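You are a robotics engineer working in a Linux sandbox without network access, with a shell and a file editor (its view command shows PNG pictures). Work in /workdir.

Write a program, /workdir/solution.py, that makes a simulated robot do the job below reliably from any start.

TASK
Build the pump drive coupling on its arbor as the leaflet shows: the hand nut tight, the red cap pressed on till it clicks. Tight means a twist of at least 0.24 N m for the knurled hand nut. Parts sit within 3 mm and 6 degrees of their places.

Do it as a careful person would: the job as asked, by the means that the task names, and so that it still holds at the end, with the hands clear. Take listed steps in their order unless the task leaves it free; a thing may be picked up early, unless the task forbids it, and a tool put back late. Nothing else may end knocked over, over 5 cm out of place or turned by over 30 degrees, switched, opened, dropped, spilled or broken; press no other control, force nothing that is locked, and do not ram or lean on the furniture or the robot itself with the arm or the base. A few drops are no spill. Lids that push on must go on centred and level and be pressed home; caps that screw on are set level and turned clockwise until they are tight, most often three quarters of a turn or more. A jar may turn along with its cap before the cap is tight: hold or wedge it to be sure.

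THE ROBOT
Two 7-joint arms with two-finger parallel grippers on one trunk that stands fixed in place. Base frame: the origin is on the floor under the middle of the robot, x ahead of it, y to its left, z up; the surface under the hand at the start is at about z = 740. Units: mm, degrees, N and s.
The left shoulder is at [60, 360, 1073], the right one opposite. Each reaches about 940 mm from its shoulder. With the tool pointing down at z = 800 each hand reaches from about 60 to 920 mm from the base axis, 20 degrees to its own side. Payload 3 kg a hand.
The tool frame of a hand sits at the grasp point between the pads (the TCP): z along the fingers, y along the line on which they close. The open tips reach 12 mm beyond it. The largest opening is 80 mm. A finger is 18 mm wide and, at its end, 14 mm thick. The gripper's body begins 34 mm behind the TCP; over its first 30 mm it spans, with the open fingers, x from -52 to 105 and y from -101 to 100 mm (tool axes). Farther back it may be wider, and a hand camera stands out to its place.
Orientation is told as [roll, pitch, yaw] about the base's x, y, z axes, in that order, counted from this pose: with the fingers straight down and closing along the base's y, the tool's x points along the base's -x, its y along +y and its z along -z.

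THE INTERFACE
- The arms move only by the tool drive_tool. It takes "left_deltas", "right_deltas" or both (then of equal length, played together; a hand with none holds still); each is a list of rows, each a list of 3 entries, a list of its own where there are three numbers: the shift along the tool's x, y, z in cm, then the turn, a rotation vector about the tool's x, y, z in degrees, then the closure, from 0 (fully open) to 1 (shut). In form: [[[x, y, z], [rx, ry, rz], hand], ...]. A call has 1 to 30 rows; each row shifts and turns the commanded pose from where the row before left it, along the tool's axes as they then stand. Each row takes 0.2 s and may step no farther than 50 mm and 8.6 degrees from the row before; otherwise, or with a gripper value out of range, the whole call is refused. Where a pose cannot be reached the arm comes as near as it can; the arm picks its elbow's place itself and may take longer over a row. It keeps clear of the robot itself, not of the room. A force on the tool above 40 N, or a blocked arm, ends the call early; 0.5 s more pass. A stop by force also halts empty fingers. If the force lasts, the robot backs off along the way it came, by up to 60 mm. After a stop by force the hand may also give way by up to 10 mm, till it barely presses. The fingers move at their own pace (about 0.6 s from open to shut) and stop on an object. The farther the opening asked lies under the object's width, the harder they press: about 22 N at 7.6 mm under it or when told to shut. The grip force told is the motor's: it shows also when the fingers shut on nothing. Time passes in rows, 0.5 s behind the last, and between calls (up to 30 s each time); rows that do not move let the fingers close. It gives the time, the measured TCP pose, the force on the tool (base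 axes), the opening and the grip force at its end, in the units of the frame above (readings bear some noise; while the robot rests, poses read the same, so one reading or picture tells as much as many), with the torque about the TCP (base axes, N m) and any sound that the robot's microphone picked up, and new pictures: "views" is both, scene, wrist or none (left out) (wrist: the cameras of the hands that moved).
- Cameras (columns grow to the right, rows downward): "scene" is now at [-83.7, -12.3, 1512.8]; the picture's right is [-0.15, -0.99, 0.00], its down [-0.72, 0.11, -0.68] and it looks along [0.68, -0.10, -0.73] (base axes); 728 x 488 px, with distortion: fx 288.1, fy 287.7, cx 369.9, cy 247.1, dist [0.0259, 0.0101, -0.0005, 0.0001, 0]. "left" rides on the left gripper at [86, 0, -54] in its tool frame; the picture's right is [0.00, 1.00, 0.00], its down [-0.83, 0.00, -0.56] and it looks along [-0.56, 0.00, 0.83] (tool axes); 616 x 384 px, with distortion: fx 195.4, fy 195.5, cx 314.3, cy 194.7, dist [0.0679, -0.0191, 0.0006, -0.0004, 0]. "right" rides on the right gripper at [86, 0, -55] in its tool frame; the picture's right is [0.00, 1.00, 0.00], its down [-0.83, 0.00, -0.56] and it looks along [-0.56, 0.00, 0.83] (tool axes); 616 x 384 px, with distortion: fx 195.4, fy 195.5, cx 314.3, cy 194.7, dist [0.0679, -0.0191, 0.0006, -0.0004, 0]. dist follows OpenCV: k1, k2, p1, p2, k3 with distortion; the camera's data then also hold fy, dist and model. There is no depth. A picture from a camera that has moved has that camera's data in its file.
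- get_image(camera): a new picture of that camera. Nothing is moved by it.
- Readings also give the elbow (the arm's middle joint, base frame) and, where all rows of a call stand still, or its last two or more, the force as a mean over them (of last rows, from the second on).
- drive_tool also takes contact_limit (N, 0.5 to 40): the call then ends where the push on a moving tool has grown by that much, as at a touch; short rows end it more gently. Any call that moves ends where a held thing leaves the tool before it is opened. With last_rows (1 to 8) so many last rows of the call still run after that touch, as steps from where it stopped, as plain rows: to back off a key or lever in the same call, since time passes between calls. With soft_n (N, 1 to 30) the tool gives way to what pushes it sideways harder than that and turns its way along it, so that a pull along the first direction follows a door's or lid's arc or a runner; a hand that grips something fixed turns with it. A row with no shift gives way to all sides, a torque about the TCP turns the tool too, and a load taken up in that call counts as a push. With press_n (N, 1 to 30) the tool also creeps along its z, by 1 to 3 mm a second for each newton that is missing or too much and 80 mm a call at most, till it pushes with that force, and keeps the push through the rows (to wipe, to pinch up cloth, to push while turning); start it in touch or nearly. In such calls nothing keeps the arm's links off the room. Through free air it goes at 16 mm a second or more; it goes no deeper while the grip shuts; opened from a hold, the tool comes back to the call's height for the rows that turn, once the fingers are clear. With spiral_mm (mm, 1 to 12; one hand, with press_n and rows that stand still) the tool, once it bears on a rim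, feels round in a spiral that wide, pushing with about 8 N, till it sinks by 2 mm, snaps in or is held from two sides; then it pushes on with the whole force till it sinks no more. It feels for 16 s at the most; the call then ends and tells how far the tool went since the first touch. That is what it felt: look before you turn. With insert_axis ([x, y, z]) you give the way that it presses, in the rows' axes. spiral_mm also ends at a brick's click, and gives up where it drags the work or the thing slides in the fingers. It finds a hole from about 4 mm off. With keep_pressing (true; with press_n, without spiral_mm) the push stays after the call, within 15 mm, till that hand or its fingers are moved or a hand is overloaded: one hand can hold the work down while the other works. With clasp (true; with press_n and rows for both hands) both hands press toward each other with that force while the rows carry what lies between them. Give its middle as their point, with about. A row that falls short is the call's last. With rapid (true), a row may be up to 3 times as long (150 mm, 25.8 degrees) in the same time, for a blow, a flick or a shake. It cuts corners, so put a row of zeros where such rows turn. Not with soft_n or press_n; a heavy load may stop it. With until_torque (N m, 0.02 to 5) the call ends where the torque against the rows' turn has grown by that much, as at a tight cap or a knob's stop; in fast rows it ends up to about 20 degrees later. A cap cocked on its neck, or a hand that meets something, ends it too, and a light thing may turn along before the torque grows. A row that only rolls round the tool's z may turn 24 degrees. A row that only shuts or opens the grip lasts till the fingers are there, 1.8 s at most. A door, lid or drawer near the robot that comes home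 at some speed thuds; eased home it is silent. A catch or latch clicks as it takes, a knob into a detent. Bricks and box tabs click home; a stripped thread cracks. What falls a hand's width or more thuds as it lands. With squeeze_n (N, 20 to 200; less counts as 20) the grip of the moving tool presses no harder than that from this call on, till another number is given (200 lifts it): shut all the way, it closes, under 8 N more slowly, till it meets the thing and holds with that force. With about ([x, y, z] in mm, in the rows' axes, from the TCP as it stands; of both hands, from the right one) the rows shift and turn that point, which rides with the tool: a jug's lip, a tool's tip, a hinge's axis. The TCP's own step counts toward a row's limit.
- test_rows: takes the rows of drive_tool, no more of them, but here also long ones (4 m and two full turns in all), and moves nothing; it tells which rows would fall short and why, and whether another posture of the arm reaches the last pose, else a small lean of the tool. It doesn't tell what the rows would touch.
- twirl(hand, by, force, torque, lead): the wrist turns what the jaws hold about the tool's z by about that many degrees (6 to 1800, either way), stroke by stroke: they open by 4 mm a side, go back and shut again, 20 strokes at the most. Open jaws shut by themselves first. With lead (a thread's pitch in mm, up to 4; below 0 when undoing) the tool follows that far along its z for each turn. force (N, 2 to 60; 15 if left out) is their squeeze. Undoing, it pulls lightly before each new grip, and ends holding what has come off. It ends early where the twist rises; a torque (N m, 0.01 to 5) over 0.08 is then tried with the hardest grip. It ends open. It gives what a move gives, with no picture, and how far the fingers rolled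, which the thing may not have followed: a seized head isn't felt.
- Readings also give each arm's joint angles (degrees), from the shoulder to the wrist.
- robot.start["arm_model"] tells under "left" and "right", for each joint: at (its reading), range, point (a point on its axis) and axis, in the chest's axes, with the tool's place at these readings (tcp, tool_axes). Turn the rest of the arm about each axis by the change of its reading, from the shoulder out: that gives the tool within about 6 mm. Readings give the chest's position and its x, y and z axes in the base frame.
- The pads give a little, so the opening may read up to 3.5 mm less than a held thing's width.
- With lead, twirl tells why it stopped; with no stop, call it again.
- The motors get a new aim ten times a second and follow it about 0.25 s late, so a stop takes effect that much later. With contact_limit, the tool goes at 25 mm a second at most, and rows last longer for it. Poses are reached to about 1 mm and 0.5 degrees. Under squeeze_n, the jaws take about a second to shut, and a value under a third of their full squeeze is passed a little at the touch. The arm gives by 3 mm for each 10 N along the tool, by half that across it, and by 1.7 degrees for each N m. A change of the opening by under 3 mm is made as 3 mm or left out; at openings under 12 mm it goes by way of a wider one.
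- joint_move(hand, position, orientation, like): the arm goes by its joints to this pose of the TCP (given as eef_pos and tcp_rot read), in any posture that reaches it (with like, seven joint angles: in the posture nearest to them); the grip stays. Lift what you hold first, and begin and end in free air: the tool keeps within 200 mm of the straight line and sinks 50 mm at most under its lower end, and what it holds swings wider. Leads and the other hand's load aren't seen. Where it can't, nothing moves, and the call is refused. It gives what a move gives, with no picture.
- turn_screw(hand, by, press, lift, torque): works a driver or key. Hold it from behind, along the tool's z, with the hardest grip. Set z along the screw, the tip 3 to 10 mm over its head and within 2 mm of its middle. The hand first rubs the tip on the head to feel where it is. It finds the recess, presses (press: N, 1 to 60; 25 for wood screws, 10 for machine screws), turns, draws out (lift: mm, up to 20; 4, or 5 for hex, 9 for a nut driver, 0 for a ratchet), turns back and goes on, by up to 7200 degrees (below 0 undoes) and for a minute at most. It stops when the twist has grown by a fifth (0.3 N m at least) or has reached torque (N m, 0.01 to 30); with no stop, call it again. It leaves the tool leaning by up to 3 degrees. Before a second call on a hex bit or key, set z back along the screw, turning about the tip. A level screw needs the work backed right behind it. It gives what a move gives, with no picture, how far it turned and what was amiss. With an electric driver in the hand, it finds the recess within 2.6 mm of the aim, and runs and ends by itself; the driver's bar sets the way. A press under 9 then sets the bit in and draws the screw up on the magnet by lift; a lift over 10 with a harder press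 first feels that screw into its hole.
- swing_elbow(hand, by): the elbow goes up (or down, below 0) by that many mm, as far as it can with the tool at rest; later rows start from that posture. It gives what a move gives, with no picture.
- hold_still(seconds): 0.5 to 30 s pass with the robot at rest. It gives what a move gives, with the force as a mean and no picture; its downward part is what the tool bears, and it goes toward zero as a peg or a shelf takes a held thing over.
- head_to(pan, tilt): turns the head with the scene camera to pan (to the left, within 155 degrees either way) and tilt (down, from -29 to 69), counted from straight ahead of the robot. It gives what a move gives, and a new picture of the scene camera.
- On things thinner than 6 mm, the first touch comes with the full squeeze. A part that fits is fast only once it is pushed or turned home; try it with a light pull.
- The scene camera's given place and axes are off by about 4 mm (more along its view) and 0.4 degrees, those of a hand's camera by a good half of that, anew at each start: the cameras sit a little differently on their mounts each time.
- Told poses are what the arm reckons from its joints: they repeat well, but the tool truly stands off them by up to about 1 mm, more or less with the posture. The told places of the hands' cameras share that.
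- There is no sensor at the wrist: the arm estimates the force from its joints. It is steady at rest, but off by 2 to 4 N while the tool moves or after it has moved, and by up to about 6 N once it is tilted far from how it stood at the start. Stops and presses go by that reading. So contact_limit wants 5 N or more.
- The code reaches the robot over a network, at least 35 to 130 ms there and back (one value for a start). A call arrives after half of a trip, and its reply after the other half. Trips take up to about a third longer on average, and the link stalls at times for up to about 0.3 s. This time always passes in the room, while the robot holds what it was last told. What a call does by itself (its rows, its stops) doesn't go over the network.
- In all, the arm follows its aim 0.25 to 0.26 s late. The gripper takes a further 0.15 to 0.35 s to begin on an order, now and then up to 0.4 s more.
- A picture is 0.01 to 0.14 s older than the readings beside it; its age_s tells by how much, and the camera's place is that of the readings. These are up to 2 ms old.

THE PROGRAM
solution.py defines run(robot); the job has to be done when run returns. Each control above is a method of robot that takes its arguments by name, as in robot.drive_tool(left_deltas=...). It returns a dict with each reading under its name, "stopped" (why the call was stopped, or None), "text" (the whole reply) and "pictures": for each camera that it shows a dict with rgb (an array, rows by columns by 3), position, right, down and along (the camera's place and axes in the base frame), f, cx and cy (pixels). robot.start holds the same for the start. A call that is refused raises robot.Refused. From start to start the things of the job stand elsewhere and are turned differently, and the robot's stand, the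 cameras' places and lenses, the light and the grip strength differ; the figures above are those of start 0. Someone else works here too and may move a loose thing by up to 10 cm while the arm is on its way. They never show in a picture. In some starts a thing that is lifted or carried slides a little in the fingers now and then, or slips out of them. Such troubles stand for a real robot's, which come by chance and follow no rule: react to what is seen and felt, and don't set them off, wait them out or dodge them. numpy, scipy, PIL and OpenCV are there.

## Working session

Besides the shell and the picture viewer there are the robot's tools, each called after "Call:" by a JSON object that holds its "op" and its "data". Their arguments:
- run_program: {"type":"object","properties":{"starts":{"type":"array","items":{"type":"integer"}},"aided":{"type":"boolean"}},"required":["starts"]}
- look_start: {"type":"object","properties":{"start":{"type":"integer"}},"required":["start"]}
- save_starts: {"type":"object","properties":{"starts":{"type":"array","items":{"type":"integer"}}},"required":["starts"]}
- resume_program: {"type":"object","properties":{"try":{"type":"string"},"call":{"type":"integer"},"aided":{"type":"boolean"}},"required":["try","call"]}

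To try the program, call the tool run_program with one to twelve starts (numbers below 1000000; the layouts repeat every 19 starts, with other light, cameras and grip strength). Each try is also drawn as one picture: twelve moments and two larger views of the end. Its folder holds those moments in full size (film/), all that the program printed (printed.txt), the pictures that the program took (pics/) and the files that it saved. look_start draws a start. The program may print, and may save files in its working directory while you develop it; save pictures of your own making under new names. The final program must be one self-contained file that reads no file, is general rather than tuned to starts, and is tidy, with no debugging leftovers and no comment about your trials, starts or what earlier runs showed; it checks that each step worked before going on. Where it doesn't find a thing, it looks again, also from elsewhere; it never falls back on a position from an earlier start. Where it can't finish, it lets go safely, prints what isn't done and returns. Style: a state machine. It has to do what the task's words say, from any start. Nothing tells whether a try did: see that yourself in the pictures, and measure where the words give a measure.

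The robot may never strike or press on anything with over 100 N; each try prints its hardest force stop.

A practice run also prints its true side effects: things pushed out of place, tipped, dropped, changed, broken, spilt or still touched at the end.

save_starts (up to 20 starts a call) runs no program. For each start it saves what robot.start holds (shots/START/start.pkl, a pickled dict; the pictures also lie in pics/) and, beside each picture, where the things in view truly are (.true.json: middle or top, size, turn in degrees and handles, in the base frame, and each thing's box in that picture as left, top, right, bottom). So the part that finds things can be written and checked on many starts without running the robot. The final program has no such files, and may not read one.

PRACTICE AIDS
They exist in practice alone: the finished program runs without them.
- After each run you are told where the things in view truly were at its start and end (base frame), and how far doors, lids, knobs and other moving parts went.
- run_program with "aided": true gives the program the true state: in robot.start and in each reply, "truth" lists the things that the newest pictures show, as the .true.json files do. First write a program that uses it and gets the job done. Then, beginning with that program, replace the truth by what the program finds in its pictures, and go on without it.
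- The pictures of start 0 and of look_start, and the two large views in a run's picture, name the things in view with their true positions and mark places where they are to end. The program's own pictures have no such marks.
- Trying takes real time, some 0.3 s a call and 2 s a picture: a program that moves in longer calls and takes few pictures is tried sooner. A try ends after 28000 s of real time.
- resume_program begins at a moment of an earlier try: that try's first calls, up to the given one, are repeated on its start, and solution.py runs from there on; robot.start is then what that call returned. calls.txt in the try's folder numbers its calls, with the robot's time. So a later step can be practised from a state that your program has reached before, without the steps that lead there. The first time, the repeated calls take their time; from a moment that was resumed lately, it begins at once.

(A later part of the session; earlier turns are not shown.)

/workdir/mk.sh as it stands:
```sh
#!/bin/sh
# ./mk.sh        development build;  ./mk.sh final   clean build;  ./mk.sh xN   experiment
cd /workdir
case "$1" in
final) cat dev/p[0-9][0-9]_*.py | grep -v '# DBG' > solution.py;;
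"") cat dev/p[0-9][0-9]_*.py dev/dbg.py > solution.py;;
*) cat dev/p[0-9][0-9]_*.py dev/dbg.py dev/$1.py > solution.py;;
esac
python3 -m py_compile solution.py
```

```bash
cd /workdir; cat dev/p00_head.py dev/p10_geom.py dev/p20_models.py dev/p30_view.py
```

```text
"""Builds the pump drive coupling on its arbor."""

import collections
import functools
import heapq
import itertools

import cv2
import numpy as np
from scipy.spatial.transform import Rotation


# ---------------------------------------------------------------- geometry

UP = np.array([0.0, 0.0, 1.0])
FINGERS_DOWN = np.diag([-1.0, 1.0, -1.0])


def turn(vector):
    """Rotation matrix of a rotation vector in degrees."""
    return Rotation.from_rotvec(np.asarray(vector, float), degrees=True).as_matrix()


def rotvec(matrix):
    return Rotation.from_matrix(matrix).as_rotvec(degrees=True)


def wrap(angle, period=360.0):
    return (angle + period / 2) % period - period / 2


def heading(vector):
    return float(np.degrees(np.arctan2(vector[1], vector[0])))


def flat(angle):
    """Level unit vector with this heading."""
    return np.array([np.cos(np.radians(angle)), np.sin(np.radians(angle)), 0.0])


def norm(vector):
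    return float(np.linalg.norm(vector))


def attitude(yaw, tilt=0.0):
    """Tool axes for a yaw and a tilt about the closing line; a tilt above 0 raises the camera."""
    (x, y, _), (c, s, _) = flat(yaw), flat(tilt)
    return np.array([[-x * c, -y, -x * s], [-y * c, x, -y * s], [s, 0.0, -c]])


class Pose:
    """A frame: its origin p and its axes R."""

    def __init__(self, p, R=None):
        self.p = np.array(p, float)
        self.R = np.eye(3) if R is None else np.array(R, float)

    def __mul__(self, other):
        return Pose(self.out(other.p), self.R @ other.R)

    def inverse(self):
        return Pose(-self.R.T @ self.p, self.R.T)

    def out(self, points):
        return np.asarray(points, float) @ self.R.T + self.p

    def into(self, points):
        return (np.asarray(points, float) - self.p) @ self.R

    def shifted(self, shift):
        return Pose(self.p + shift, self.R)

    def raised(self, height):
        return self.shifted(height * UP)

    def nudged(self, six):
        """Shifted and turned along its own axes."""
        return self * Pose(six[:3], turn(six[3:]))

    @property
    def yaw(self):
        return heading(self.R[:, 0])


def upright(x, y, z, yaw=0.0):
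    return Pose([x, y, z], turn([0, 0, yaw]))


def outside(one, other):
    """The distance from a corner's inside, given those from its two faces."""
    return np.where((one > 0) & (other > 0), np.sqrt(one * one + other * other), np.maximum(one, other))


class Solid:
    """A cylinder (one size: its radius) or a box (two half sizes) that stands along z.

    A hole only adds its rim to what is seen. lean shears the solid along x as it rises.
    """

    def __init__(self, size, z0, z1, at=(0.0, 0.0), hole=False, foot=True, lean=0.0):
        self.round = np.isscalar(size)
        self.half = np.array([size, size] if self.round else size, float)
        self.z0, self.z1, self.at = z0, z1, np.array(at, float)
        self.hole, self.foot, self.lean = hole, foot, np.array([lean, 0.0])

    def across(self, points):
        return points[..., :2] - self.at - self.lean * points[..., 2:]

    def spot(self, xy, z):
        return np.c_[xy + self.at + self.lean * z, np.full(len(xy), z)]

    def distance(self, points):
        """Distance of points from the solid, below 0 inside it."""
        z = points[..., 2]
        x, y = points[..., 0] - self.at[0] - self.lean[0] * z, points[..., 1] - self.at[1]
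        if self.round:
            side = np.sqrt(x * x + y * y) - self.half[0]
        else:
            side = outside((np.abs(x) - self.half[0]) / np.hypot(1, self.lean[0]), np.abs(y) - self.half[1])
        return outside(side, np.maximum(self.z0 - z, z - self.z1))

    def blocks(self, points, eye, grow):
        """How far the sight from the eye to each point gets, as a share of the way, past the solid grown by so much."""
        xy, half = self.across(points), self.half + grow
        ray = np.c_[self.across(eye) - xy, eye[2] - points[:, 2]]
        ray = np.where(np.abs(ray) < 1e-9, 1e-9, ray)
        a, b = (self.z0 - grow - points[:, 2]) / ray[:, 2], (self.z1 + grow - points[:, 2]) / ray[:, 2]
        enter, leave = np.maximum(np.minimum(a, b), 0), np.minimum(np.maximum(a, b), 1)
        if self.round:
            square = (ray[:, :2] ** 2).sum(1)
            middle = -(xy * ray[:, :2]).sum(1) / square
            root = np.sqrt(np.maximum(middle ** 2 - ((xy ** 2).sum(1) - half[0] ** 2) / square, 0))
            enter, leave = np.maximum(enter, middle - root), np.minimum(leave, middle + root)
        else:
            a, b = (-half - xy) / ray[:, :2], (half - xy) / ray[:, :2]
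            enter, leave = np.maximum(enter, np.minimum(a, b).max(1)), np.minimum(leave, np.maximum(a, b).min(1))
        return np.where(enter < leave, 1 - leave, 1.0)

    def rim(self, step, grow=0.0):
        """Points round the solid's section, grown by so much, and the normals there."""
        half = np.maximum(self.half + grow, 0.01)
        if self.round:
            angle = np.linspace(0, 2 * np.pi, 4 * max(2, int(np.ceil(1.6 * half[0] / step))), endpoint=False)
            normal = np.c_[np.cos(angle), np.sin(angle)]
            return half[0] * normal, normal
        rim, normal = [], []
        for face in np.array([[1, 0], [0, 1], [-1, 0], [0, -1]]):
            along = np.abs(face[::-1])
            shares = np.linspace(-1, 1, 1 + int(np.ceil(2 * (along @ half) / step)))
            rim.append(face * half + shares[:, None] * along * half)
            normal.append(np.tile(face, (len(shares), 1)))
        return np.vstack(rim), np.vstack(normal).astype(float)

    def skin(self, step, grow=0.0):
        """Points all over the surface of the solid, grown by so much."""
        low, high = self.z0 - grow, max(self.z1 + grow, self.z0 - grow)
        points = [self.spot(self.rim(step, grow)[0], z)
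                  for z in np.linspace(low, high, 1 + int(np.ceil((high - low) / step)))]
        for inset in np.arange(step, self.half.min() + grow + step / 2, step):
            points += [self.spot(self.rim(step, grow - inset)[0], z) for z in (low, high)]
        return np.vstack(points)

    def outline(self, eye, step):
        """Points on the edges as seen from the eye, and the edges' directions there."""
        rim, normal = self.rim(step)
        away = self.across(eye)
        if not self.round:
            corners = np.array([[1, 1], [1, -1], [-1, 1], [-1, -1]]) * self.half
            clear = (np.abs(rim) < self.half - 1).any(1)
            rim, normal = rim[clear], normal[clear]
        elif norm(away) > 1.3 * self.half[0]:
            side = np.arctan2(away[1], away[0]) + np.array([-1, 1]) * np.arccos(self.half[0] / norm(away))
            corners = self.half[0] * np.c_[np.cos(side), np.sin(side)]
        else:
            corners = np.zeros((0, 2))
        along = np.c_[-normal[:, 1], normal[:, 0], np.zeros(len(rim))]
        points = [self.spot(rim, z) for z in (self.z1, self.z0)[:1 + self.foot]]
        ways = [along] * len(points)
        if not self.hole:
            for z in np.arange(self.z0 + 2, self.z1 - 1.9, step):
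                points.append(self.spot(corners, z))
                ways.append(np.tile(np.r_[self.lean, 1], (len(corners), 1)))
        return np.vstack(points), np.vstack(ways)


class Body:
    """Solids at a pose, and the room that a hand has to leave round them."""

    def __init__(self, solids, pose, margin=0.0):
        self.shape, self.pose, self.margin = solids, pose, margin
        self.solids = [solid for solid in solids if not solid.hole]
        corners = np.vstack([solid.spot(np.array([-solid.half, solid.half]), z)
                             for solid in self.solids for z in (solid.z0, solid.z1)])
        self.middle, self.half = (corners.max(0) + corners.min(0)) / 2, np.ptp(corners, axis=0) / 2

    def distance(self, points):
        local = self.pose.into(points)
        return np.min([solid.distance(local) for solid in self.solids], axis=0)


def clearance(points, bodies, plenty=20.0):
    """The least room between the points and the bodies' margins, up to plenty."""
    room, (x, y, z) = plenty, points.T.copy()
    for body in bodies:
        middle, half = body.pose.out(body.middle), np.abs(body.pose.R) @ body.half + room + body.margin
        near = (np.abs(z - middle[2]) < half[2]) & (np.abs(x - middle[0]) < half[0]) & (np.abs(y - middle[1]) < half[1])
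        if near.any():
            room = min(room, body.distance(points[near]).min() - body.margin)
        if room <= 0:
            break
    return room


def sight(points, eye, bodies, grow):
    """How far the sight from the eye to each point gets past the bodies, as a share of the way."""
    share = np.ones(len(points))
    for body in bodies:
        local, local_eye = body.pose.into(points), body.pose.into(eye)
        for solid in body.solids:
            share = np.minimum(share, solid.blocks(local, local_eye, grow))
    return share


def hidden(points, eye, bodies, grow):
    return sight(points, eye, bodies, grow) < 1


def cheapest_first(options, *checks):
    """Yields (cost, option) pairs from the cheapest up. Each check adds to a cost, and runs only when it has to."""
    queue = [(cost, k, 0, option) for k, (cost, option) in enumerate(options) if cost < np.inf]
    heapq.heapify(queue)
    while queue:
        cost, k, done, option = heapq.heappop(queue)
        if done == len(checks):
            yield cost, option
            continue
        cost += checks[done](option)
        if cost < np.inf:
            heapq.heappush(queue, (cost, k, done + 1, option))


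def grid(xs, ys, z):
    return np.stack(np.meshgrid(xs, ys, [z], indexing="ij"), -1).reshape(-1, 3).astype(float)


# ---------------------------------------------------------------- the kit and the hand (mm)

BENCH = 740.0
PIN_CIRCLE = 37.0
HOLE_ANGLES = (45, 135, 225, 315)
HOLES = [PIN_CIRCLE * flat(angle)[:2] for angle in HOLE_ANGLES]
ARBOR_TIP = 127.0


class Kind:
    """What a thing looks like and, for a part, how it is handled.

    period: the turn after which it looks the same (0: round).
    leans: the angles of its axis at which it may come to rest; flips: both its ends are alike.
    grip: the width that the jaws meet; tips: how high above its foot the fingers may end, the best first.
    seat: the height of its foot when it is home; entry: that of the top of what it goes on or into.
    fall: how far it may slide down by itself after the jaws let go.
    """

    def __init__(self, name, paint, solids, period=0, leans=(0,), flips=False, grip=0.0, tips=(), seat=0.0,
                 entry=ARBOR_TIP, fall=0.0):
        self.name, self.paint, self.solids, self.period = name, paint, solids, period
        self.leans, self.flips = leans, flips
        self.grip, self.tips, self.seat, self.fall = grip, tips, seat, fall
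        self.hover = entry - seat + 12
        base = solids[0]
        self.radius = norm(base.half) if not base.round else base.half[0]
        self.height = max(solid.z1 for solid in solids)
        inner = base.skin(min(self.radius / 3, 30), -min(2.0, (base.z1 - base.z0) / 2))
        inner = inner[inner[:, 2] < 45]
        for solid in solids[1:]:
            if solid.z1 >= base.z1 and (solid.hole or solid.z0 >= base.z1):
                inner = inner[solid.distance(inner * [1, 1, 0] + solid.z1 * UP) > 1]
        self.inner = inner[np.random.default_rng(0).permutation(len(inner))[:32]]
        self.outer = base.spot(base.rim(self.radius / 2, 8)[0], 0.0)

    def middle(self, pose):
        return pose.out(self.height / 2 * UP)

    def reversed(self, pose):
        """The same place, taken up end for end."""
        return pose * Pose(self.height * UP, turn([180, 0, 0]))

    def depth(self, lean):
        """How far it reaches below its middle when its axis leans by so much."""
        return np.abs(flat(lean)) @ [self.height / 2, self.radius, 0]

    def resting(self, lean=0.0, yaw=0.0):
        """Its pose at rest on the origin."""
        axes = turn([0, 0, yaw]) @ turn([0, lean, 0])
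        return Pose(self.depth(lean) * UP - self.height / 2 * axes[:, 2], axes)


ARBOR = Kind("arbor", "slate", [Solid((61.9, 79.9), 0, 9.6), Solid(29.8, 9.6, 23.2), Solid((10, 10), 23.2, 46.5),
                                Solid(7.75, 46.5, 88.2), Solid(5.8, 88.2, 126.2)], period=180)
RACK = Kind("pin rack", "grey", [Solid((20, 82), 0, 20)]
            + [Solid(6.5, 0, 20, (0, y), hole=True) for y in (-63, -21, 21, 63)], period=180)
STAND = Kind("washer stand", "grey", [Solid((20, 24), 0, 3), Solid((20, 8), 3, 12)], period=180)
LEAFLET = Kind("leaflet", "grey", [Solid((2, 210), 0, 263, (2, 0), lean=0.53), Solid((95, 210), 0, 3, (98, 0)),
                                   Solid((2, 210), 0, 263, (191, 0), lean=-0.18)], period=360)

DRIVE_HUB = Kind("drive hub", "grey", [Solid(51.85, 0, 11.6), Solid(19.8, 11.6, 25.6, foot=False),
                                       Solid((10.6, 10.6), 0, 25.6, hole=True)]
                 + [Solid(6.5, 0, 11.6, at, hole=True) for at in HOLES],
                 period=90, grip=40, tips=(14,), seat=24, fall=2)
COLLAR = Kind("collar", "brass", [Solid(17.5, 0, 9.8), Solid(8.9, 0, 9.8, hole=True)],
              leans=(0, 90), flips=True, grip=35, tips=(2,), seat=50, fall=34)
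PIN = Kind("pin", "edges", [Solid(5.9, 0, 43)],
           leans=(0, 90), flips=True, grip=12, tips=(15, 28), seat=26, entry=36, fall=2)
BUSH = Kind("bush", "orange", [Solid(11.7, 0, 33), Solid(6.4, 0, 33, hole=True)],
            leans=(0, 90), flips=True, grip=23, tips=(9, 18, 14), seat=36, entry=70, fall=8)
PUMP_HUB = Kind("pump hub", "blue", [Solid(51.8, 0, 11.6), Solid(19.9, 11.6, 31.4, foot=False),
                                     Solid(8.4, 0, 31.4, hole=True)]
                + [Solid(13.5, 0, 11.6, at, hole=True) for at in HOLES],
                period=90, grip=40, tips=(14, 19), seat=60, fall=4)
WASHER = Kind("washer", "black", [Solid(15.8, 0, 3.6), Solid(6.4, 0, 3.6, hole=True)],
              grip=31, tips=(-2, 1.2), seat=92, fall=8)
NUT = Kind("nut", "brass", [Solid(16.9, 4, 15.8), Solid(10.9, 0, 4), Solid(5.95, 0, 15.8, hole=True)],
           leans=(0, 90, 180), grip=35, tips=(4,), seat=106.5, fall=2)
CAP = Kind("cap", "red", [Solid(8.2, 0, 13.3), Solid(5.8, 0, 11, hole=True)],
           leans=(0, 90, 180), grip=16, tips=(2,), seat=116)

ORDER = [DRIVE_HUB, COLLAR] + 4 * [PIN] + 4 * [BUSH] + [PUMP_HUB, WASHER, NUT, CAP]


def fingers(width):
    """The two fingers at this opening, in the tool's frame."""
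    solids = []
    for side in (-1, 1):
        solids.append(Solid((9, 7), -10, 12, (0, side * (width / 2 + 7))))
        solids.append(Solid((11, 12), -40, -10, (0, side * (width / 2 + 15))))
    return solids


PALM = [Solid((23, 102), -126, -34)]


# ---------------------------------------------------------------- pictures and edge fitting

def ramp(values, zero, one):
    return np.clip((values - zero) / (one - zero), 0, 1)


class View:
    """A hand camera's picture. mount holds the camera's corrections, white the bench's colour in it."""

    def __init__(self, picture, hand, width, mount=np.zeros(6), white=None):
        self.rgb = picture["rgb"].astype(np.float32)
        self.smooth = cv2.GaussianBlur(self.rgb, (0, 0), 0.6)
        axes = np.array([picture["right"], picture["down"], picture["along"]], float).T
        self.told = Pose(picture["position"], Rotation.from_matrix(axes).as_matrix())
        self.focal = np.array([picture["f"], picture.get("fy", picture["f"])])
        self.centre = np.array([picture["cx"], picture["cy"]])
        self.dist = np.array(picture.get("dist", np.zeros(5)), float)
        self.size = np.array(self.rgb.shape[1::-1])
        self.hand = hand
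        self.blockers = [Body(fingers(width + 1) + PALM, hand)]
        self.correct(mount)
        self.white = self.bench_colour() if white is None else white
        self.paints = {}

    def correct(self, mount):
        self.camera = self.told.nudged(mount)
        self.eye = self.camera.p

    def project(self, points, camera=None):
        local = (camera or self.camera).into(points)
        xy = np.clip(local[..., :2] / np.maximum(local[..., 2:], 1.0), -1.75, 1.75)
        x, y = xy[..., 0], xy[..., 1]
        k1, k2, p1, p2, k3 = self.dist
        r2 = x * x + y * y
        gain = 1 + r2 * (k1 + r2 * (k2 + r2 * k3))
        bent = np.stack([x * gain + 2 * p1 * x * y + p2 * (r2 + 2 * x * x),
                         y * gain + p1 * (r2 + 2 * y * y) + 2 * p2 * x * y], -1)
        return np.where(r2[..., None] < 3.0, bent * self.focal + self.centre, -50.0)

    def inside(self, pixels, border=6):
        return ((pixels >= border) & (pixels < self.size - 1 - border)).all(-1)

    def sees(self, points, bodies=()):
        return self.inside(self.project(points)) & ~hidden(points, self.eye, self.blockers + list(bodies), 1.5)

    def sample(self, image, pixels):
        shape = pixels.shape[:-1]
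        flat_pixels = pixels.reshape(-1, 2).astype(np.float32)
        padded = np.vstack([flat_pixels, np.zeros((1024 - len(flat_pixels) % 1024, 2), np.float32)])
        values = cv2.remap(image, padded.reshape(-1, 1024, 2), None, cv2.INTER_LINEAR, borderMode=cv2.BORDER_REPLICATE)
        return values.reshape(-1, *image.shape[2:])[:len(flat_pixels)].reshape(*shape, *image.shape[2:])

    def bench_colour(self):
        spots = grid(np.arange(380, 800, 15), np.arange(-480, 480, 15), BENCH)
        return np.median(self.sample(self.smooth, self.project(spots[self.sees(spots)])), axis=0)

    def slopes(self):
        """The products xx, xy and yy of the picture's gradients."""
        x, y = (cv2.Sobel(np.log(self.smooth + 20), cv2.CV_32F, *order) / 4 for order in ((1, 0), (0, 1)))
        return cv2.GaussianBlur(np.dstack([(x * x).sum(2), (x * y).sum(2), (y * y).sum(2)]), (0, 0), 0.8)

    def paint(self, name):
        """How well each pixel, taken against the bench's colour, passes for this paint."""
        if name not in self.paints:
            red, green, blue = cv2.split(np.log((self.smooth + 4) / (self.white + 4)).astype(np.float32))
            warm, cool = red - green, blue - green
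            tint = cv2.GaussianBlur(cool - warm, (0, 0), 1.0)
            dent = cv2.morphologyEx(green, cv2.MORPH_BLACKHAT, np.ones((27, 27), np.uint8))
            pit = cv2.morphologyEx(red, cv2.MORPH_BLACKHAT, np.ones((11, 11), np.uint8))
            neutral = ramp(np.maximum(np.abs(warm), np.abs(cool)), 0.3, 0.2)
            self.paints = {
                "orange": ramp(warm, 0.3, 0.55) * ramp(cool, -0.15, -0.35),
                "red": ramp(warm, 0.4, 0.7) * ramp(cool, -0.35, -0.2),
                "dark red": ramp(pit, 0.2, 0.4) * cv2.erode(ramp(warm, 0.4, 0.7), np.ones((5, 5))),
                "brass": ramp(cool, -0.12, -0.3) * ramp(warm, 0.5, 0.3),
                "blue": ramp(tint, 0.45, 0.8),
                "grey": ramp(tint, 0.05, 0.12) * ramp(tint, 0.45, 0.35),
                "slate": ramp(tint, 0.12, 0.22) * ramp(tint, 0.55, 0.4) * ramp(green, 0.1, -0.1),
                "black": neutral * np.maximum(ramp(green, -0.5, -0.9), ramp(dent, 0.25, 0.6)),
                "edges": ramp(np.sqrt(cv2.dilate(self.slopes[..., ::2].sum(2), np.ones((13, 13)))), 0.04, 0.12)}
        return self.paints[name]

    def depths(self, bodies):
        """How far each pixel's sight gets past the hand and the bodies; 0 on the picture's border."""
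        coarse = self.size // 4
        pixels = grid(4 * np.arange(coarse[0]) + 1.5, 4 * np.arange(coarse[1]) + 1.5, 0)[:, None, :2].copy()
        lens = np.array([[self.focal[0], 0, self.centre[0]], [0, self.focal[1], self.centre[1]], [0, 0, 1]])
        rays = np.c_[cv2.undistortPoints(pixels, lens, self.dist)[:, 0], np.ones(len(pixels))] @ self.camera.R.T
        ends = self.eye + 1000 * rays / np.linalg.norm(rays, axis=1, keepdims=True)
        depth = 1000 * sight(ends, self.eye, self.blockers + list(bodies), 1.5).reshape(coarse).T
        depth = cv2.resize(depth.astype(np.float32), tuple(self.size), interpolation=cv2.INTER_NEAREST)
        depth[[0, -1]], depth[:, [0, -1]] = 0, 0
        return depth

    def edge_points(self, solids, pose, bodies=(), spacing=3.0):
        """The model's edge points that are in view (model frame), their pixels and their normals."""
        eye = pose.into(self.eye)
        step = max(1.2, spacing * norm(eye) / self.focal[0])
        points, ways = map(np.vstack, zip(*[solid.outline(eye, step) for solid in solids]))
        keep = ~hidden(points, eye, [Body(solids, Pose(np.zeros(3)))], -0.15) & self.sees(pose.out(points), bodies)
        points, ways = points[keep], ways[keep]
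        pixels = self.project(pose.out(points))
        along = self.project(pose.out(points + 0.5 * ways)) - pixels
        along /= np.linalg.norm(along, axis=1, keepdims=True) + 1e-9
        return points, pixels, np.c_[-along[:, 1], along[:, 0]]

    def find_edges(self, pixels, normals, reach):
        """Offset along each normal to the likeliest edge within reach, and that edge's contrast."""
        offsets = np.arange(-np.ceil(reach) - 1, np.ceil(reach) + 1.1, 0.5)
        tangents = np.c_[normals[:, 1], -normals[:, 0]]
        spots = (pixels[:, None, None] + offsets[None, :, None, None] * normals[:, None, None]
                 + np.array([-1.0, 0.0, 1.0])[None, None, :, None] * tangents[:, None, None])
        profile = self.sample(self.smooth, spots).mean(2)
        slope = np.linalg.norm(profile[:, 2:] - profile[:, :-2], axis=-1)
        slope /= 20 + profile.mean((1, 2))[:, None]
        peak = (slope[:, 1:-1] >= slope[:, 2:]) & (slope[:, 1:-1] > slope[:, :-2])
        rank = peak * np.sqrt(slope[:, 1:-1]) * np.exp(-0.7 * (offsets[2:-2] / reach) ** 2)
        best, rows = rank.argmax(1), np.arange(len(pixels))
        before, at, after = slope[rows, best], slope[rows, best + 1], slope[rows, best + 2]
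        fraction = np.clip(0.5 * (after - before) / np.maximum(2 * at - before - after, 1e-6), -0.5, 0.5)
        return offsets[2:-2][best] + 0.5 * fraction, at * peak[rows, best]


class Fit:
    """A fitted pose, the share of the model's edges that the pictures bear out, and their number."""

    def __init__(self, pose, support=0.0, count=0, mount=None):
        self.pose = Pose(pose.p, Rotation.from_matrix(pose.R).as_matrix())
        self.support, self.count, self.mount = support, count, mount

    @property
    def merit(self):
        """What decides between two readings of the same thing."""
        return self.count * (self.support - 0.4)


def fit_model(views, solids, pose, slack, bodies=(), reaches=(5, 3, 2, 1.5, 1.5), frame=None, mount_slack=None):
    """Moves a model till its edges lie on those of the views.

    slack tells how far it may be off along and about its own axes or those of frame (0: not at all).
    With mount_slack, the corrections of the views' camera are fitted as well.
    """
    slack = np.r_[slack, np.zeros(6) if mount_slack is None else mount_slack].astype(float)
    free = np.flatnonzero(slack)
    values = np.zeros(12)
    support, count = 0.0, 0
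    frame = frame or pose

    def moved(trial):
        return frame.nudged(trial[:6]) * frame.inverse() * pose

    def pixels_at(view, points, trial):
        camera = None if mount_slack is None else view.told.nudged(trial[6:])
        return view.project(moved(trial).out(points), camera)

    for reach in reaches:
        slopes, gaps, contrasts = [], [], []
        for view in views:
            if mount_slack is not None:
                view.correct(values[6:])
            points, pixels, normals = view.edge_points(solids, moved(values), bodies)
            if len(points):
                gap, contrast = view.find_edges(pixels, normals, reach)
                slopes.append(np.stack([((pixels_at(view, points, values + 0.05 * np.eye(12)[k]) - pixels)
                                         * normals).sum(1) / 0.05 for k in free], 1))
                gaps.append(gap)
                contrasts.append(contrast)
        if sum(map(len, gaps)) < 8:
            return Fit(pose)
        slope, gap, contrast = np.vstack(slopes), np.concatenate(gaps), np.concatenate(contrasts)
        trust = np.clip((contrast - 0.02) / 0.10, 0, 1)
        change = np.zeros(len(free))
        for width in (reach, 0.6 * reach, 0.4 * reach, 0.3 * reach):
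            weight = trust / (1 + ((gap - slope @ change) / width) ** 2) ** 2
            change = np.linalg.solve((slope.T * weight) @ slope + np.diag(slack[free] ** -2),
                                     (slope.T * weight) @ gap - values[free] / slack[free] ** 2)
        values[free] += change
        support = float(np.mean(ramp(contrast, 0.02, 0.08) * (np.abs(gap - slope @ change) < 0.9)))
        count = len(gap)
    if mount_slack is not None:
        for view in views:
            view.correct(values[6:])
    return Fit(moved(values), support, count, values[6:])
```

```bash
cd /workdir; cat dev/p40_find.py dev/p50_arm.py; cat dev/r136.py
```

```text
# ---------------------------------------------------------------- finding things

class PaintMap:
    """Tells for points in space how much of a paint the views show there."""

    def __init__(self, views, paint, bodies=()):
        self.views, self.bodies = views, bodies
        self.layers = [np.dstack([view.paint(paint), view.depths(bodies)]).astype(np.float32) for view in views]

    def share(self, points):
        total, weights = np.zeros(len(points)), 0.02
        for view, layer in zip(self.views, self.layers):
            paint, depth = view.sample(layer, view.project(points)).T
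            distance = np.linalg.norm(points - view.eye, axis=1)
            weight = (distance < depth + 4) * (300 / np.maximum(distance, 300)) ** 2
            total, weights = total + weight * paint, weights + weight
        return total / weights

    def cover(self, kind, places, axes):
        """Those of the places at which the kind's shape covers its paint, and how well it does."""
        total = np.zeros(len(places))
        for done, point in enumerate(kind.inner @ axes.T, 1):
            total += self.share(places + point)
            keep = total > 0.3 * done - 0.6 * (done > 2) - 0.2 * (kind.period > 0)
            places, total = places[keep], total[keep]
            if not len(places):
                return places, total
        spill = np.mean([self.share(places + point) for point in kind.outer @ axes.T], axis=0)
        return places, total / len(kind.inner) - 0.7 * spill

    def match(self, kind, pose):
        return np.sqrt(self.share(pose.out(kind.inner)).mean())


class CapMap(PaintMap):
    """The same for the cap, whose dark mouth tells from close by which way round it is."""

    def match(self, kind, pose):
        middle, body, wrong = kind.middle(pose), pose.out(kind.solids[0].skin(2, -1.5)), 0
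        for view in self.views:
            way = view.eye - middle
            if norm(way) < 240 and view.sees(middle[None], self.bodies)[0]:
                facing = -pose.R[:, 2] @ way / norm(way)
                dark = view.sample(view.paint("dark red"), view.project(body)).max() > 0.5
                wrong += facing < 0.05 if dark else facing > 0.45
        return super().match(kind, pose) * 0.65 ** wrong


class RodMap(PaintMap):
    """The same for a bright rod, which mirrors what is round it and shows only by its edges."""

    def __init__(self, views, paint, bodies=()):
        super().__init__(views, paint, bodies)
        self.slopes = []
        for view, layer in zip(views, self.layers):
            strange = np.ones(layer.shape[:2], np.float32)
            for body in bodies:
                if body.half.max() < 200:
                    columns, rows = np.round(view.edge_points(body.shape, body.pose)[1]).astype(int).T
                    strange[rows, columns] = 0
            self.slopes.append(view.slopes * cv2.erode(strange, np.ones((5, 5)))[..., None])

    def cover(self, kind, places, axes):
        axis, total = kind.height * axes[:, 2], np.zeros((len(places), 2))
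        busy = self.share(places + axis / 2) > 0.5
        for view, layer, slopes in zip(self.views, self.layers, self.slopes):
            seen = np.flatnonzero(busy & view.inside(view.project(places + axis / 2)))
            if len(seen):
                total[seen] += self.edges(view, layer, slopes, places[seen], axis, kind.radius)
        return places, total[:, 0] / (total[:, 1] + 0.25)

    @staticmethod
    def edges(view, layer, slopes, feet, axis, radius):
        """How plain the sides and ends of rods are in one view, times that view's weight, and the weight."""
        def plainness(pixels, x, y):
            xx, xy, yy = np.moveaxis(view.sample(slopes, pixels), -1, 0)
            across = np.clip(xx * x * x + 2 * xy * x * y + yy * y * y, 0, xx + yy)
            return ramp(np.sqrt(across) - np.sqrt(xx + yy - across), 0.01, 0.1)

        ray = feet + axis / 2 - view.eye
        distance, side = np.linalg.norm(ray, axis=1), np.cross(axis, ray)
        weight = np.linalg.norm(side, axis=1) / (distance * norm(axis)) * (250 / np.maximum(distance, 250)) ** 2
        side *= radius / (np.linalg.norm(side, axis=1, keepdims=True) + 1e-9)
        sides = 1.0
        for line in (feet - side, feet + side):
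            start, way = view.project(line), view.project(line + axis) - view.project(line)
            pixels = start + np.array([0.15, 0.4, 0.65, 0.9])[:, None, None] * way
            x, y = way.T / (np.linalg.norm(way, axis=1) + 1e-9)
            sides = sides * plainness(pixels, -y, x).mean(0)
            weight = weight * (distance < view.sample(layer, pixels)[..., 1] + 10).mean(0)
        far = np.cross(side, axis / norm(axis)) * np.sign(ray @ axis)[:, None]
        ends = 0.6 * plainness(view.project(feet + axis + far), x, y) + 0.4 * plainness(view.project(feet - far), x, y)
        return np.c_[weight * np.cbrt(sides * (ends + 0.05)), weight]

    def match(self, kind, pose):
        near = pose.p + grid([-2, 0, 2], [-2, 0, 2], 0)
        return float(ramp(self.cover(kind, near, pose.R)[1].max(), 0.2, 0.5))


def likely_places(paint_map, kind, spots, rests, count):
    """The poses, out of all rests at all spots, that suit the kind best."""
    found = []
    for rest in rests:
        places, scores = paint_map.cover(kind, spots + rest.p, rest.R)
        found += [(scores[k], Pose(places[k], rest.R)) for k in np.argsort(-scores)[:1000] if scores[k] > 0.15]
    best = []
    for _, pose in sorted(found, key=lambda two: -two[0]):
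        if all(norm(kind.middle(pose) - kind.middle(other)) > max(10, 0.6 * kind.radius) for other in best):
            best.append(pose)
            if len(best) == count:
                break
    return best


def lean_of(pose):
    """The angle of a thing's axis, to the nearest right angle."""
    return 90 * int(round(np.degrees(np.arccos(np.clip(pose.R[2, 2], -1, 1))) / 90))


def spun(kind, pose, angle):
    """A thing's pose, turned on the bench about its middle."""
    return upright(*kind.middle(pose), angle) * pose.shifted(-kind.middle(pose))


def fit_at_rest(views, kind, pose, bodies=(), shift=5.0, **options):
    """Fits a thing that can only shift and turn on what it rests on."""
    slack = [shift, shift, 0.3, 0, 0, 6.0 * (kind.period > 0 or lean_of(pose) == 90)]
    return fit_model(views, kind.solids, pose, slack, bodies, frame=Pose(kind.middle(pose)), **options)


def examine(views, kind, pose, bodies=()):
    """Fits a thing near this pose in the four views that show it best, each by itself."""
    counts = [len(np.unique(view.edge_points(kind.solids[:1 + 9 * (kind.period > 0)], pose, bodies)[1] // 4, axis=0))
              for view in views]
    chosen = [views[k] for k in np.argsort(counts)[::-1][:4] if counts[k] >= max(7, 0.55 * max(counts))]
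    if not chosen:
        return Fit(pose)
    if kind.period == 90:
        starts = [spun(kind, pose, yaw).shifted(nearer * flat(heading(chosen[0].eye - pose.p)))
                  for nearer in (0, 12) for yaw in range(-40, 50, 10)]
    elif kind.period:
        starts = [pose * Pose([x, y, 0]) for x in (-8, 0, 8) for y in (-42, -8, 0, 8, 42)]
    if kind.period:
        pose = max((fit_at_rest(chosen[:1], kind, start, bodies) for start in starts), key=lambda fit: fit.support).pose
    fits = [fit_at_rest([view], kind, pose, bodies) for view in chosen]
    weights = np.array([fit.support ** 2 * fit.count + 1e-6 for fit in fits])
    changes = [np.r_[pose.into(fit.pose.p), rotvec(pose.R.T @ fit.pose.R)] for fit in fits]
    return Fit(pose.nudged(np.average(changes, axis=0, weights=weights)),
               np.average([fit.support for fit in fits], weights=[fit.count + 1 for fit in fits]),
               sum(fit.count for fit in fits))


def fit_propped(views, kind, pose, bodies):
    """Fits a thing near this pose that leans on one of the bodies."""
    floor = kind.middle(pose)[2] - kind.depth(lean_of(pose))

    def grounded(near, axes):
        middle = np.r_[kind.middle(near)[:2], floor + kind.depth(np.degrees(np.arccos(axes[2, 2].clip(-1, 1))))]
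        return Pose(middle - kind.height / 2 * axes[:, 2], axes)

    starts = [grounded(pose, turn(angle * flat(bearing)) @ pose.R)
              for bearing in range(0, 360, 60) for angle in (12, 28)]
    fits = [fit_model(views, kind.solids, start, [4, 4, 4, 8, 8, 8], bodies, (7, 5, 4, 3, 2, 1.5),
                      Pose(kind.middle(start))) for start in starts]
    best = max(fits, key=lambda fit: fit.count * (fit.support - 0.2)).pose
    fit = examine(views, kind, grounded(best, best.R), bodies)
    skin = fit.pose.out(kind.solids[0].skin(3))
    touches = any(body.distance(skin).min() < 3 for body in bodies)
    return Fit(fit.pose, 0.9 * fit.support * touches, fit.count)


def free_spots(area, step, bodies, climb=False):
    """Spots in an area (x0, x1, y0, y1) that the bodies leave free; with climb also those on top of them."""
    spots = grid(np.arange(area[0], area[1], step), np.arange(area[2], area[3], step), BENCH)
    for body, solid in [(body, solid) for body in bodies for solid in body.solids if climb and not lean_of(body.pose)]:
        tops = body.pose.into(spots) * [1, 1, 0] + solid.z1 * UP
        under = solid.distance(tops) <= 0
        spots[under, 2] = np.maximum(spots[under, 2], body.pose.p[2] + solid.z1)
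    for body in bodies:
        spots = spots[body.distance(spots + 6 * UP) > 2 + body.margin]
    return spots


def find(views, kind, spots, rests, bodies=(), tries=3, close=False):
    """Fits of this kind, the best first. rests: lists of poses on the origin, one for each lean.

    close: the views are near enough to make out a thing that leans on another.
    """
    paint_map = {PIN: RodMap, CAP: CapMap}.get(kind, PaintMap)(views, kind.paint, bodies)
    poses = [pose for alike in rests for pose in likely_places(paint_map, kind, spots, alike, tries)]
    yaws = range(36, 360, 36) if kind is CAP else [] if kind.flips else [180]
    poses += [spun(kind, pose, yaw) for pose in poses if lean_of(pose) == 90 for yaw in yaws]
    fits = [examine(views, kind, pose, bodies) for pose in poses]
    if close and max((fit.support for fit in fits), default=1) < 0.7:
        fits.sort(key=lambda fit: -fit.support)
        fits += [fit_propped(views, kind, fit.pose, bodies) for fit in fits[:3]]
        if lean_of(fits[0].pose) == 90:
            fits += [examine(views, kind, spun(kind, fits[0].pose, yaw).shifted(shift), bodies)
                     for yaw in (-12, 0, 12) for shift in grid([-5, 0, 5], [-5, 0, 5], 0)]
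    for fit in fits:
        covered = hidden(kind.middle(fit.pose)[None], fit.pose.p + 1000 * UP, bodies, 0)[0]
        fit.support *= 0 if covered else paint_map.match(kind, fit.pose)

    def same(one, other):
        overlap = Body(kind.solids, other).distance(one.out(kind.inner)).min() < 0
        return overlap or lean_of(one) == lean_of(other) and norm(one.p - other.p) < 16

    apart = []
    for fit in sorted(fits, key=lambda fit: -fit.merit):
        if fit.support > 0.2 and not any(same(fit.pose, other.pose) for other in apart):
            apart.append(fit)
    return sorted(apart, key=lambda fit: -fit.support)


def turned(kind, yaws, lean=0):
    return [kind.resting(lean, yaw) for yaw in yaws]


def find_in_hand(view, kind, held, bodies):
    """Fits a held part, which may have slid in the fingers; the fit's pose is in the tool's frame."""
    frame = upright(*view.hand.p, heading(view.hand.R[:, 1]) - 90)

    def trial(x, z):
        start = (view.hand * held).shifted(frame.R @ [x, 0, z])
        fit = fit_model([view], kind.solids, start, [1.5, 1, 3, 0, 0.5, 0], bodies, (6, 4, 2, 1.5), frame)
        fit.support *= (1 - 0.02 * abs(x) - 0.003 * abs(z)) * min(1, fit.count / 15)
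        return fit

    best = max((trial(x, z) for x in (0, -5, 5) for z in range(4, -25, -4)), key=lambda fit: fit.support)
    return Fit(view.hand.inverse() * best.pose, best.support, best.count)


def fits_along_seat(view, kind, home, bodies):
    """Fits of a part at home and at each height at which it may have got stuck."""
    slack = [0.7, 0.7, 2, 0, 0, 2 * (kind.period > 0)]
    return [fit_model([view], kind.solids, home.raised(rise), slack, bodies) for rise in range(0, int(kind.hover), 4)]


def best_of_all_views(views, kind, fits, bodies):
    """Of each view's fits along a seat, the one whose edges and paint all the views together bear out best."""
    paint_map, pooled = PaintMap(views, kind.paint, bodies), []
    for alike in zip(*fits):
        pose, count = max(alike, key=lambda fit: fit.support * fit.count).pose, sum(fit.count for fit in alike)
        support = sum(fit.support * fit.count for fit in alike) / max(count, 20) * (0.75 if pooled else 1)
        pooled.append(Fit(pose, support * (kind is PIN or ramp(paint_map.match(kind, pose), 0.3, 0.5)), count))
    return max(pooled, key=lambda fit: fit.support)


def fit_stand(views, washer):
    """The pose of the stand under the washer."""
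    views = sorted(views, key=lambda view: norm(view.eye - washer.pose.p))[:4]
    fits = [fit_at_rest(views, STAND, upright(*washer.pose.p[:2], BENCH, yaw), [washer], 1.5, reaches=(3, 2, 1.5))
            for yaw in range(0, 180, 10)]
    return max(fits, key=lambda fit: fit.support).pose


def find_walls(views, middle, bodies):
    """The walls behind and beside the bench: where its colour ends, going out from the middle."""
    paint_map = PaintMap(views, "grey", bodies)
    walls = []
    for bearing, width in ((0, 550), (90, 220), (-90, 220)):
        frame = upright(*middle[:2], BENCH, bearing)
        ranges = np.arange(250, 900, 5)
        grey = np.array([np.percentile(paint_map.share(frame.out(grid([far], np.arange(-width, width, 10), 0))), 65)
                         for far in ranges])
        rise = [grey[k:k + 10].mean() - grey[k - 10:k].mean() for k in range(10, len(ranges) - 10)]
        if max(rise) > 0.3:
            walls.append(Body([Solid((500, 2000), -100, 1500, (500 + ranges[10 + np.argmax(rise)], 0))], frame, 12))
    return walls


# ---------------------------------------------------------------- the arms

UPPER_ARM, FOREARM = 327.0, 393.0


class Aim:
    """A tool pose as place, yaw and tilt. The yaw counts whole turns, so it tells the wrist's way."""

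    def __init__(self, p, yaw, tilt=0.0):
        self.p, self.yaw, self.tilt = np.array(p, float), float(yaw), float(tilt)

    @property
    def pose(self):
        return Pose(self.p, attitude(self.yaw, self.tilt))

    def shifted(self, shift):
        return Aim(self.p + shift, self.yaw, self.tilt)

    def raised(self, height):
        return self.shifted(height * UP)

    def at_height(self, z):
        return self.raised(z - self.p[2])

    def toward(self, other, share):
        return Aim(self.p + share * (other.p - self.p), self.yaw + share * (other.yaw - self.yaw),
                   self.tilt + share * (other.tilt - self.tilt))


class Arm:
    """One arm: keeps track of its commanded pose and turns aims into rows."""

    def __init__(self, robot, name):
        self.robot, self.name = robot, name
        self.side = 1 if name == "left" else -1
        self.shoulder = np.array([60.0, 360.0 * self.side, 1073.0])
        self.mount, self.white, self.arbor = np.zeros(6), None, None
        self.closure, self.sounds = 0.0, ""
        self.home = Aim([600, 370 * self.side, 1280], 0)
        self.model = robot.start["arm_model"][name]
        self.chest = Pose(robot.start["chest position"], np.transpose(robot.start["chest axes"]))
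        self.aim = Aim(np.zeros(3), 0.0)
        self.read(robot.start)
        self.adopt(self.pose)

    def read(self, reply):
        self.reply = reply  # DBG
        self.pose = Pose(reply[self.name + "_eef_pos"],
                         Rotation.from_euler("xyz", reply[self.name + "_tcp_rot"], degrees=True).as_matrix()
                         @ FINGERS_DOWN)
        self.force = np.array(reply[self.name + "_ft_force"], float)
        self.torque = np.array(reply[self.name + "_ft_torque"], float)  # DBG
        self.width = float(reply[self.name + "_width"])
        self.squeeze = float(reply[self.name + "_finger_force"])
        self.joints = np.array(reply[self.name + "_joint angles"], float)
        self.sounds += str(reply.get("heard") or "")
        return reply

    def adopt(self, pose):
        """Takes this as the commanded pose."""
        self.command = pose
        yaw = self.aim.yaw + wrap(heading(pose.R[:, 1]) - 90 - self.aim.yaw)
        tilt = np.degrees(np.arctan2(-pose.R[:, 2] @ flat(yaw), -pose.R[2, 2]))
        self.aim = Aim(pose.p, yaw, tilt)
        self.doubt = 1.0

    def plan_rows(self, aims, step):
        poses, start = [], self.aim
        for aim in aims:
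            swing = np.hypot(aim.yaw - start.yaw, aim.tilt - start.tilt)
            count = int(np.ceil(max(norm(aim.p - start.p) / step, swing / 7.4, 1e-6 * (aim is aims[-1]))))
            shares = np.arange(1, count + 1) / count
            if step > 20 and norm(aim.p - start.p) > 20:
                shares = np.r_[0.4 / count, shares[:-1], 1 - 0.3 / count, 1]
            poses += [start.toward(aim, share) for share in shares]
            start = aim
        return poses

    def row(self, start, end):
        return [(start.into(end.p) / 10).tolist(), rotvec(start.R.T @ end.R).tolist(), float(self.closure)]

    def drive(self, rows, **options):
        return self.read(self.robot.drive_tool(**{self.name + "_deltas": rows}, **options))

    def still(self, count):
        return [self.row(self.command, self.command)] * count

    def move(self, *aims, step=44.0, rest=0, free=True, **options):
        """Goes through the aims; gives the reason why it didn't get there, or None. free: nothing pushes the hand."""
        askew = rotvec(self.command.R.T @ self.aim.pose.R)
        if norm(askew) > 1:
            count = int(norm(askew) // 8) + 1
            self.drive([[[0.0, 0.0, 0.0], (askew / count).tolist(), float(self.closure)]] * count)
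            self.command = Pose(self.command.p, self.aim.pose.R)
        waypoints = self.plan_rows(aims, step) + [aims[-1]] * rest
        for first in range(0, len(waypoints), 30):
            batch = waypoints[first:first + 30]
            poses = [self.command] + [aim.pose for aim in batch]
            stopped = self.drive([self.row(a, b) for a, b in zip(poses, poses[1:])], **options)["stopped"]
            if not stopped and self.distance(batch[-1]) > 9:
                stopped = "the arm fell short"
                note('  SHORT', self.pose.p - batch[-1].p, self.distance(batch[-1]))  # DBG
            if stopped:
                self.aim = min(batch, key=self.distance)
                self.adopt(Pose(self.pose.p, self.aim.pose.R) if "row's line" in stopped else self.pose)
                return stopped
            self.doubt += 0.01 + (0.0006 * norm(poses[-1].p - poses[0].p)) ** 2
            self.aim, self.command = batch[-1], poses[-1]
        if free:
            self.doubt += self.distance(self.aim) > 4
            if self.distance(self.aim) > 4: note('  off', self.pose.p - self.aim.p, self.distance(self.aim))  # DBG
            gain = self.doubt / (self.doubt + 0.12)
            self.doubt *= 1 - gain
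            self.command = Pose(self.command.p + gain * (self.pose.p - self.command.p),
                                turn(0.6 * gain * rotvec(self.pose.R @ self.command.R.T)) @ self.command.R)
        return None

    def distance(self, aim):
        """How far the hand is from an aim, in mm and degrees together."""
        return norm(aim.p - self.pose.p) + norm(rotvec(aim.pose.R.T @ self.pose.R))

    def reaches(self, aims):
        """Asks the robot whether the arm can follow these aims."""
        steps, start = [], self.aim
        for aim in aims:
            count = int(abs(aim.yaw - start.yaw) // 45) + 1
            steps += [start.toward(aim, (k + 1) / count).pose for k in range(count)]
            start = aim
        rows = [self.row(a, b) for a, b in zip([self.command] + steps, steps)]
        try:
            return "every row is in reach" in self.robot.test_rows(**{self.name + "_deltas": rows})["text"]
        except self.robot.Refused:
            return False

    def elbow_path(self, aims):
        """Where the elbow's two joints pass on the way through the aims, if the joints move as little as they can."""
        model, joints, path = self.model, self.joints, []
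        for aim in self.plan_rows(aims, 60.0):
            link, points, axes = self.chest, [], []
            for point, axis, angle in zip(model["point"], model["axis"], joints - model["at"]):
                points.append(link.out(point))
                axes.append(link.R @ axis)
                rotation = turn(angle * np.array(axis))
                link = link * Pose(point - rotation @ point, rotation)
            tool = link * Pose(model["tcp"], np.transpose(model["tool_axes"]))
            slopes = np.vstack([np.cross(axes, tool.p - points).T / 1000, np.transpose(axes)])
            error = np.r_[np.degrees(aim.p - tool.p) / 1000, rotvec(aim.pose.R @ tool.R.T)]
            joints = joints + slopes.T @ np.linalg.solve(slopes @ slopes.T + 1e-4 * np.eye(6), error)
            path += points[2:4]

    def untwist(self):
        """Takes out the twist that the upper arm gathers on its ways; the hand is high up, with no yaw or tilt."""
        for _ in range(4):
            if abs(self.joints[2]) > 24:
                like = self.joints + self.joints[2] * np.array([1, 0, -1, 0, 0, 0, 0])
                self.read(self.robot.joint_move(hand=self.name, position=self.aim.p.tolist(),
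                                                orientation=[0.0, 0.0, 0.0], like=like.tolist()))
                self.aim = Aim(self.aim.p, 0)
                self.adopt(self.pose)
                note('  untwist', self.joints)  # DBG

    def open_to(self, width, rest=0, **options):
        self.closure = float(np.clip(1 - width / 80.0, 0, 1))
        return self.drive(self.still(1 + rest), **options)

    def press(self, force, **options):
        """Pushes straight down with this force."""
        self.drive(self.still(5), press_n=force, insert_axis=(self.command.R.T @ -UP).tolist(), **options)
        self.adopt(self.pose)

    def look(self):
        reply = self.robot.get_image(camera=self.name)
        view = View(reply["pictures"][self.name], self.pose, self.width, self.mount, self.white)
        self.white = view.white
        return view

    def wrist(self, aim):
        """The frame of the wrist's bend at this aim, with z along its axis."""
        axis = aim.pose.R[:, 2]
        inward = (self.shoulder - aim.p) * [1, 1, 0]
        inward -= axis * (inward @ axis)
        inward /= norm(inward)
        across = axis[[1, 2, 0]] * inward[[2, 0, 1]] - axis[[2, 0, 1]] * inward[[1, 2, 0]]
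        return Pose(aim.p - 207 * axis + 88 * inward, np.array([axis, inward, across]).T)

    def easy_yaw(self, spot):
        """The yaw at this spot that leaves the wrist as much turn one way as the other."""
        return heading(spot - self.shoulder) - 45 * self.side

    def kink(self, aim):
        """The cost of a wrist that is straight or bent backward, where the arm would swing its elbow wide."""
        reach = self.wrist(aim).p - self.shoulder
        span = norm(reach)
        dip = np.arccos(min(1.0, (span ** 2 + FOREARM ** 2 - UPPER_ARM ** 2) / (2 * span * FOREARM)))
        cosine, sine, _ = flat(np.degrees(dip - np.arcsin(reach[2] / span)) + 12)
        ahead, aside, up = attitude(aim.yaw - heading(reach), aim.tilt)[:, 2]
        inward = -sine * ahead - cosine * up
        return 100 * max(0.0, 0.27 - np.hypot(max(inward, 0), aside)) + 30 * max(0.0, 0.25 - inward)

    def strain(self, aim):
        """How awkward an aim is for this arm: endless where it is out of reach."""
        stretch = norm(self.wrist(aim).p - self.shoulder)
        roll = abs(aim.yaw - self.easy_yaw(aim.p))
        if not 220 < stretch < UPPER_ARM + FOREARM - 2.5 or roll > 162:
            return np.inf
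        return ((roll / 100) ** 4 + max(0.0, stretch - 640) / 12 + max(0.0, 100 - self.side * aim.p[1]) / 150
                + self.kink(aim))


from se import *
import st as ST
d='../runs/046_start136'
S=[s for s in ST.studies(d) if s[0]=='cap']
als={}
for f in sorted(glob.glob(d+'/v*align.pkl')): W=pickle.load(open(f,'rb')); als[W['h']]=W
def V(f):
    D=pickle.load(open(f,'rb')); h=D['h']
    return View(D['pic'],rd(D['last'],h),D['last'][h+'_width'],als[h]['mount'],als[h]['white']),D['truth']
world=[Thing(KS[n],Pose(p,R),margin=1) for n,p,R in W['world']]
vs,T=zip(*[V(f) for f in S[0][1]]); t=[t for t in T[0] if t['name']=='thread guard cap'][0]; print(t)
c=np.array(t['centre']); pm=CapMap(vs,'red',world); ims=[]
for lean in (0,180):
    fit=examine(vs,CAP,CAP.resting(lean).shifted([c[0],c[1],740]),world)
    print(lean,CAP.middle(fit.pose)-c,fit.support,fit.count,pm.match(CAP,fit.pose),PaintMap.match(pm,CAP,fit.pose))
fit=examine(vs,CAP,CAP.resting(0).shifted([c[0],c[1],740]),world)
for v in vs:
    print(v.eye,CapMap([v],'red',world).match(CAP,fit.pose),examine([v],CAP,fit.pose,world).support)
    ims.append(over(v,[],260,v.project(c),22,world))
cv2.imwrite('/tmp/a.png',np.hstack(ims)[...,::-1])
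rests=[turned(CAP,range(0,180,15) if lean==90 else [0],lean) for lean in CAP.leans]
for x in find(vs,CAP,free_spots((c[0]-30,c[0]+30,c[1]-30,c[1]+30),3,world,True),rests,world,4,True): print(CAP.middle(x.pose)-c,x.pose.R[:,2],x.support,x.count)
```

```bash
cd /workdir; ./mk.sh; cd dev; python3 r136.py; sed -i 's/"dark red": ramp(pit, 0.2, 0.4)/"dark red": ramp(pit, 0.37, 0.57)/' p30_view.py; cd ..; ./mk.sh; cd dev; echo ---; python3 r136.py
```

```text
{'name': 'thread guard cap', 'centre': [430.0, 0.0, 747.0], 'size': [16.0, 17.0, 14.0], 'yaw': -86.0, 'tilt': 0, 'foot_top_z': [740.0, 754.0]}
0 [-1.16  0.05 -0.35] 0.9274193346500397 124 0.6483810684699615 0.9975093361076329
180 [-1.18 -0.01 -0.35] 0.7447916716337204 192 0.2739410014285587 0.9975093361076329
[526.6  -95.31 913.52] 0.9901475429766743 0.9354838728904724
[524.72  97.61 913.63] 0.9901475429766743 0.9677419066429138
[331.6   95.52 913.73] 0.9901475429766743 0.9354838728904724
[333.48 -97.3  913.73] 0.6435959029348383 0.8387096524238586
[-1.27 -0.17  1.19] [0.7  0.71 0.  ] 0.6856773067719892 144
---
{'name': 'thread guard cap', 'centre': [430.0, 0.0, 747.0], 'size': [16.0, 17.0, 14.0], 'yaw': -86.0, 'tilt': 0, 'foot_top_z': [740.0, 754.0]}
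0 [-1.16  0.05 -0.35] 0.9274193346500397 124 0.9975093361076329 0.9975093361076329
180 [-1.18 -0.01 -0.35] 0.7447916716337204 192 0.1780616509285632 0.9975093361076329
[526.6  -95.31 913.52] 0.9901475429766743 0.9354838728904724
[524.72  97.61 913.63] 0.9901475429766743 0.9677419066429138
[331.6   95.52 913.73] 0.9901475429766743 0.9354838728904724
[333.48 -97.3  913.73] 0.9901475429766743 0.8387096524238586
[-1.16  0.05 -0.35] [0. 0. 1.] 0.9251094448001437 124
```

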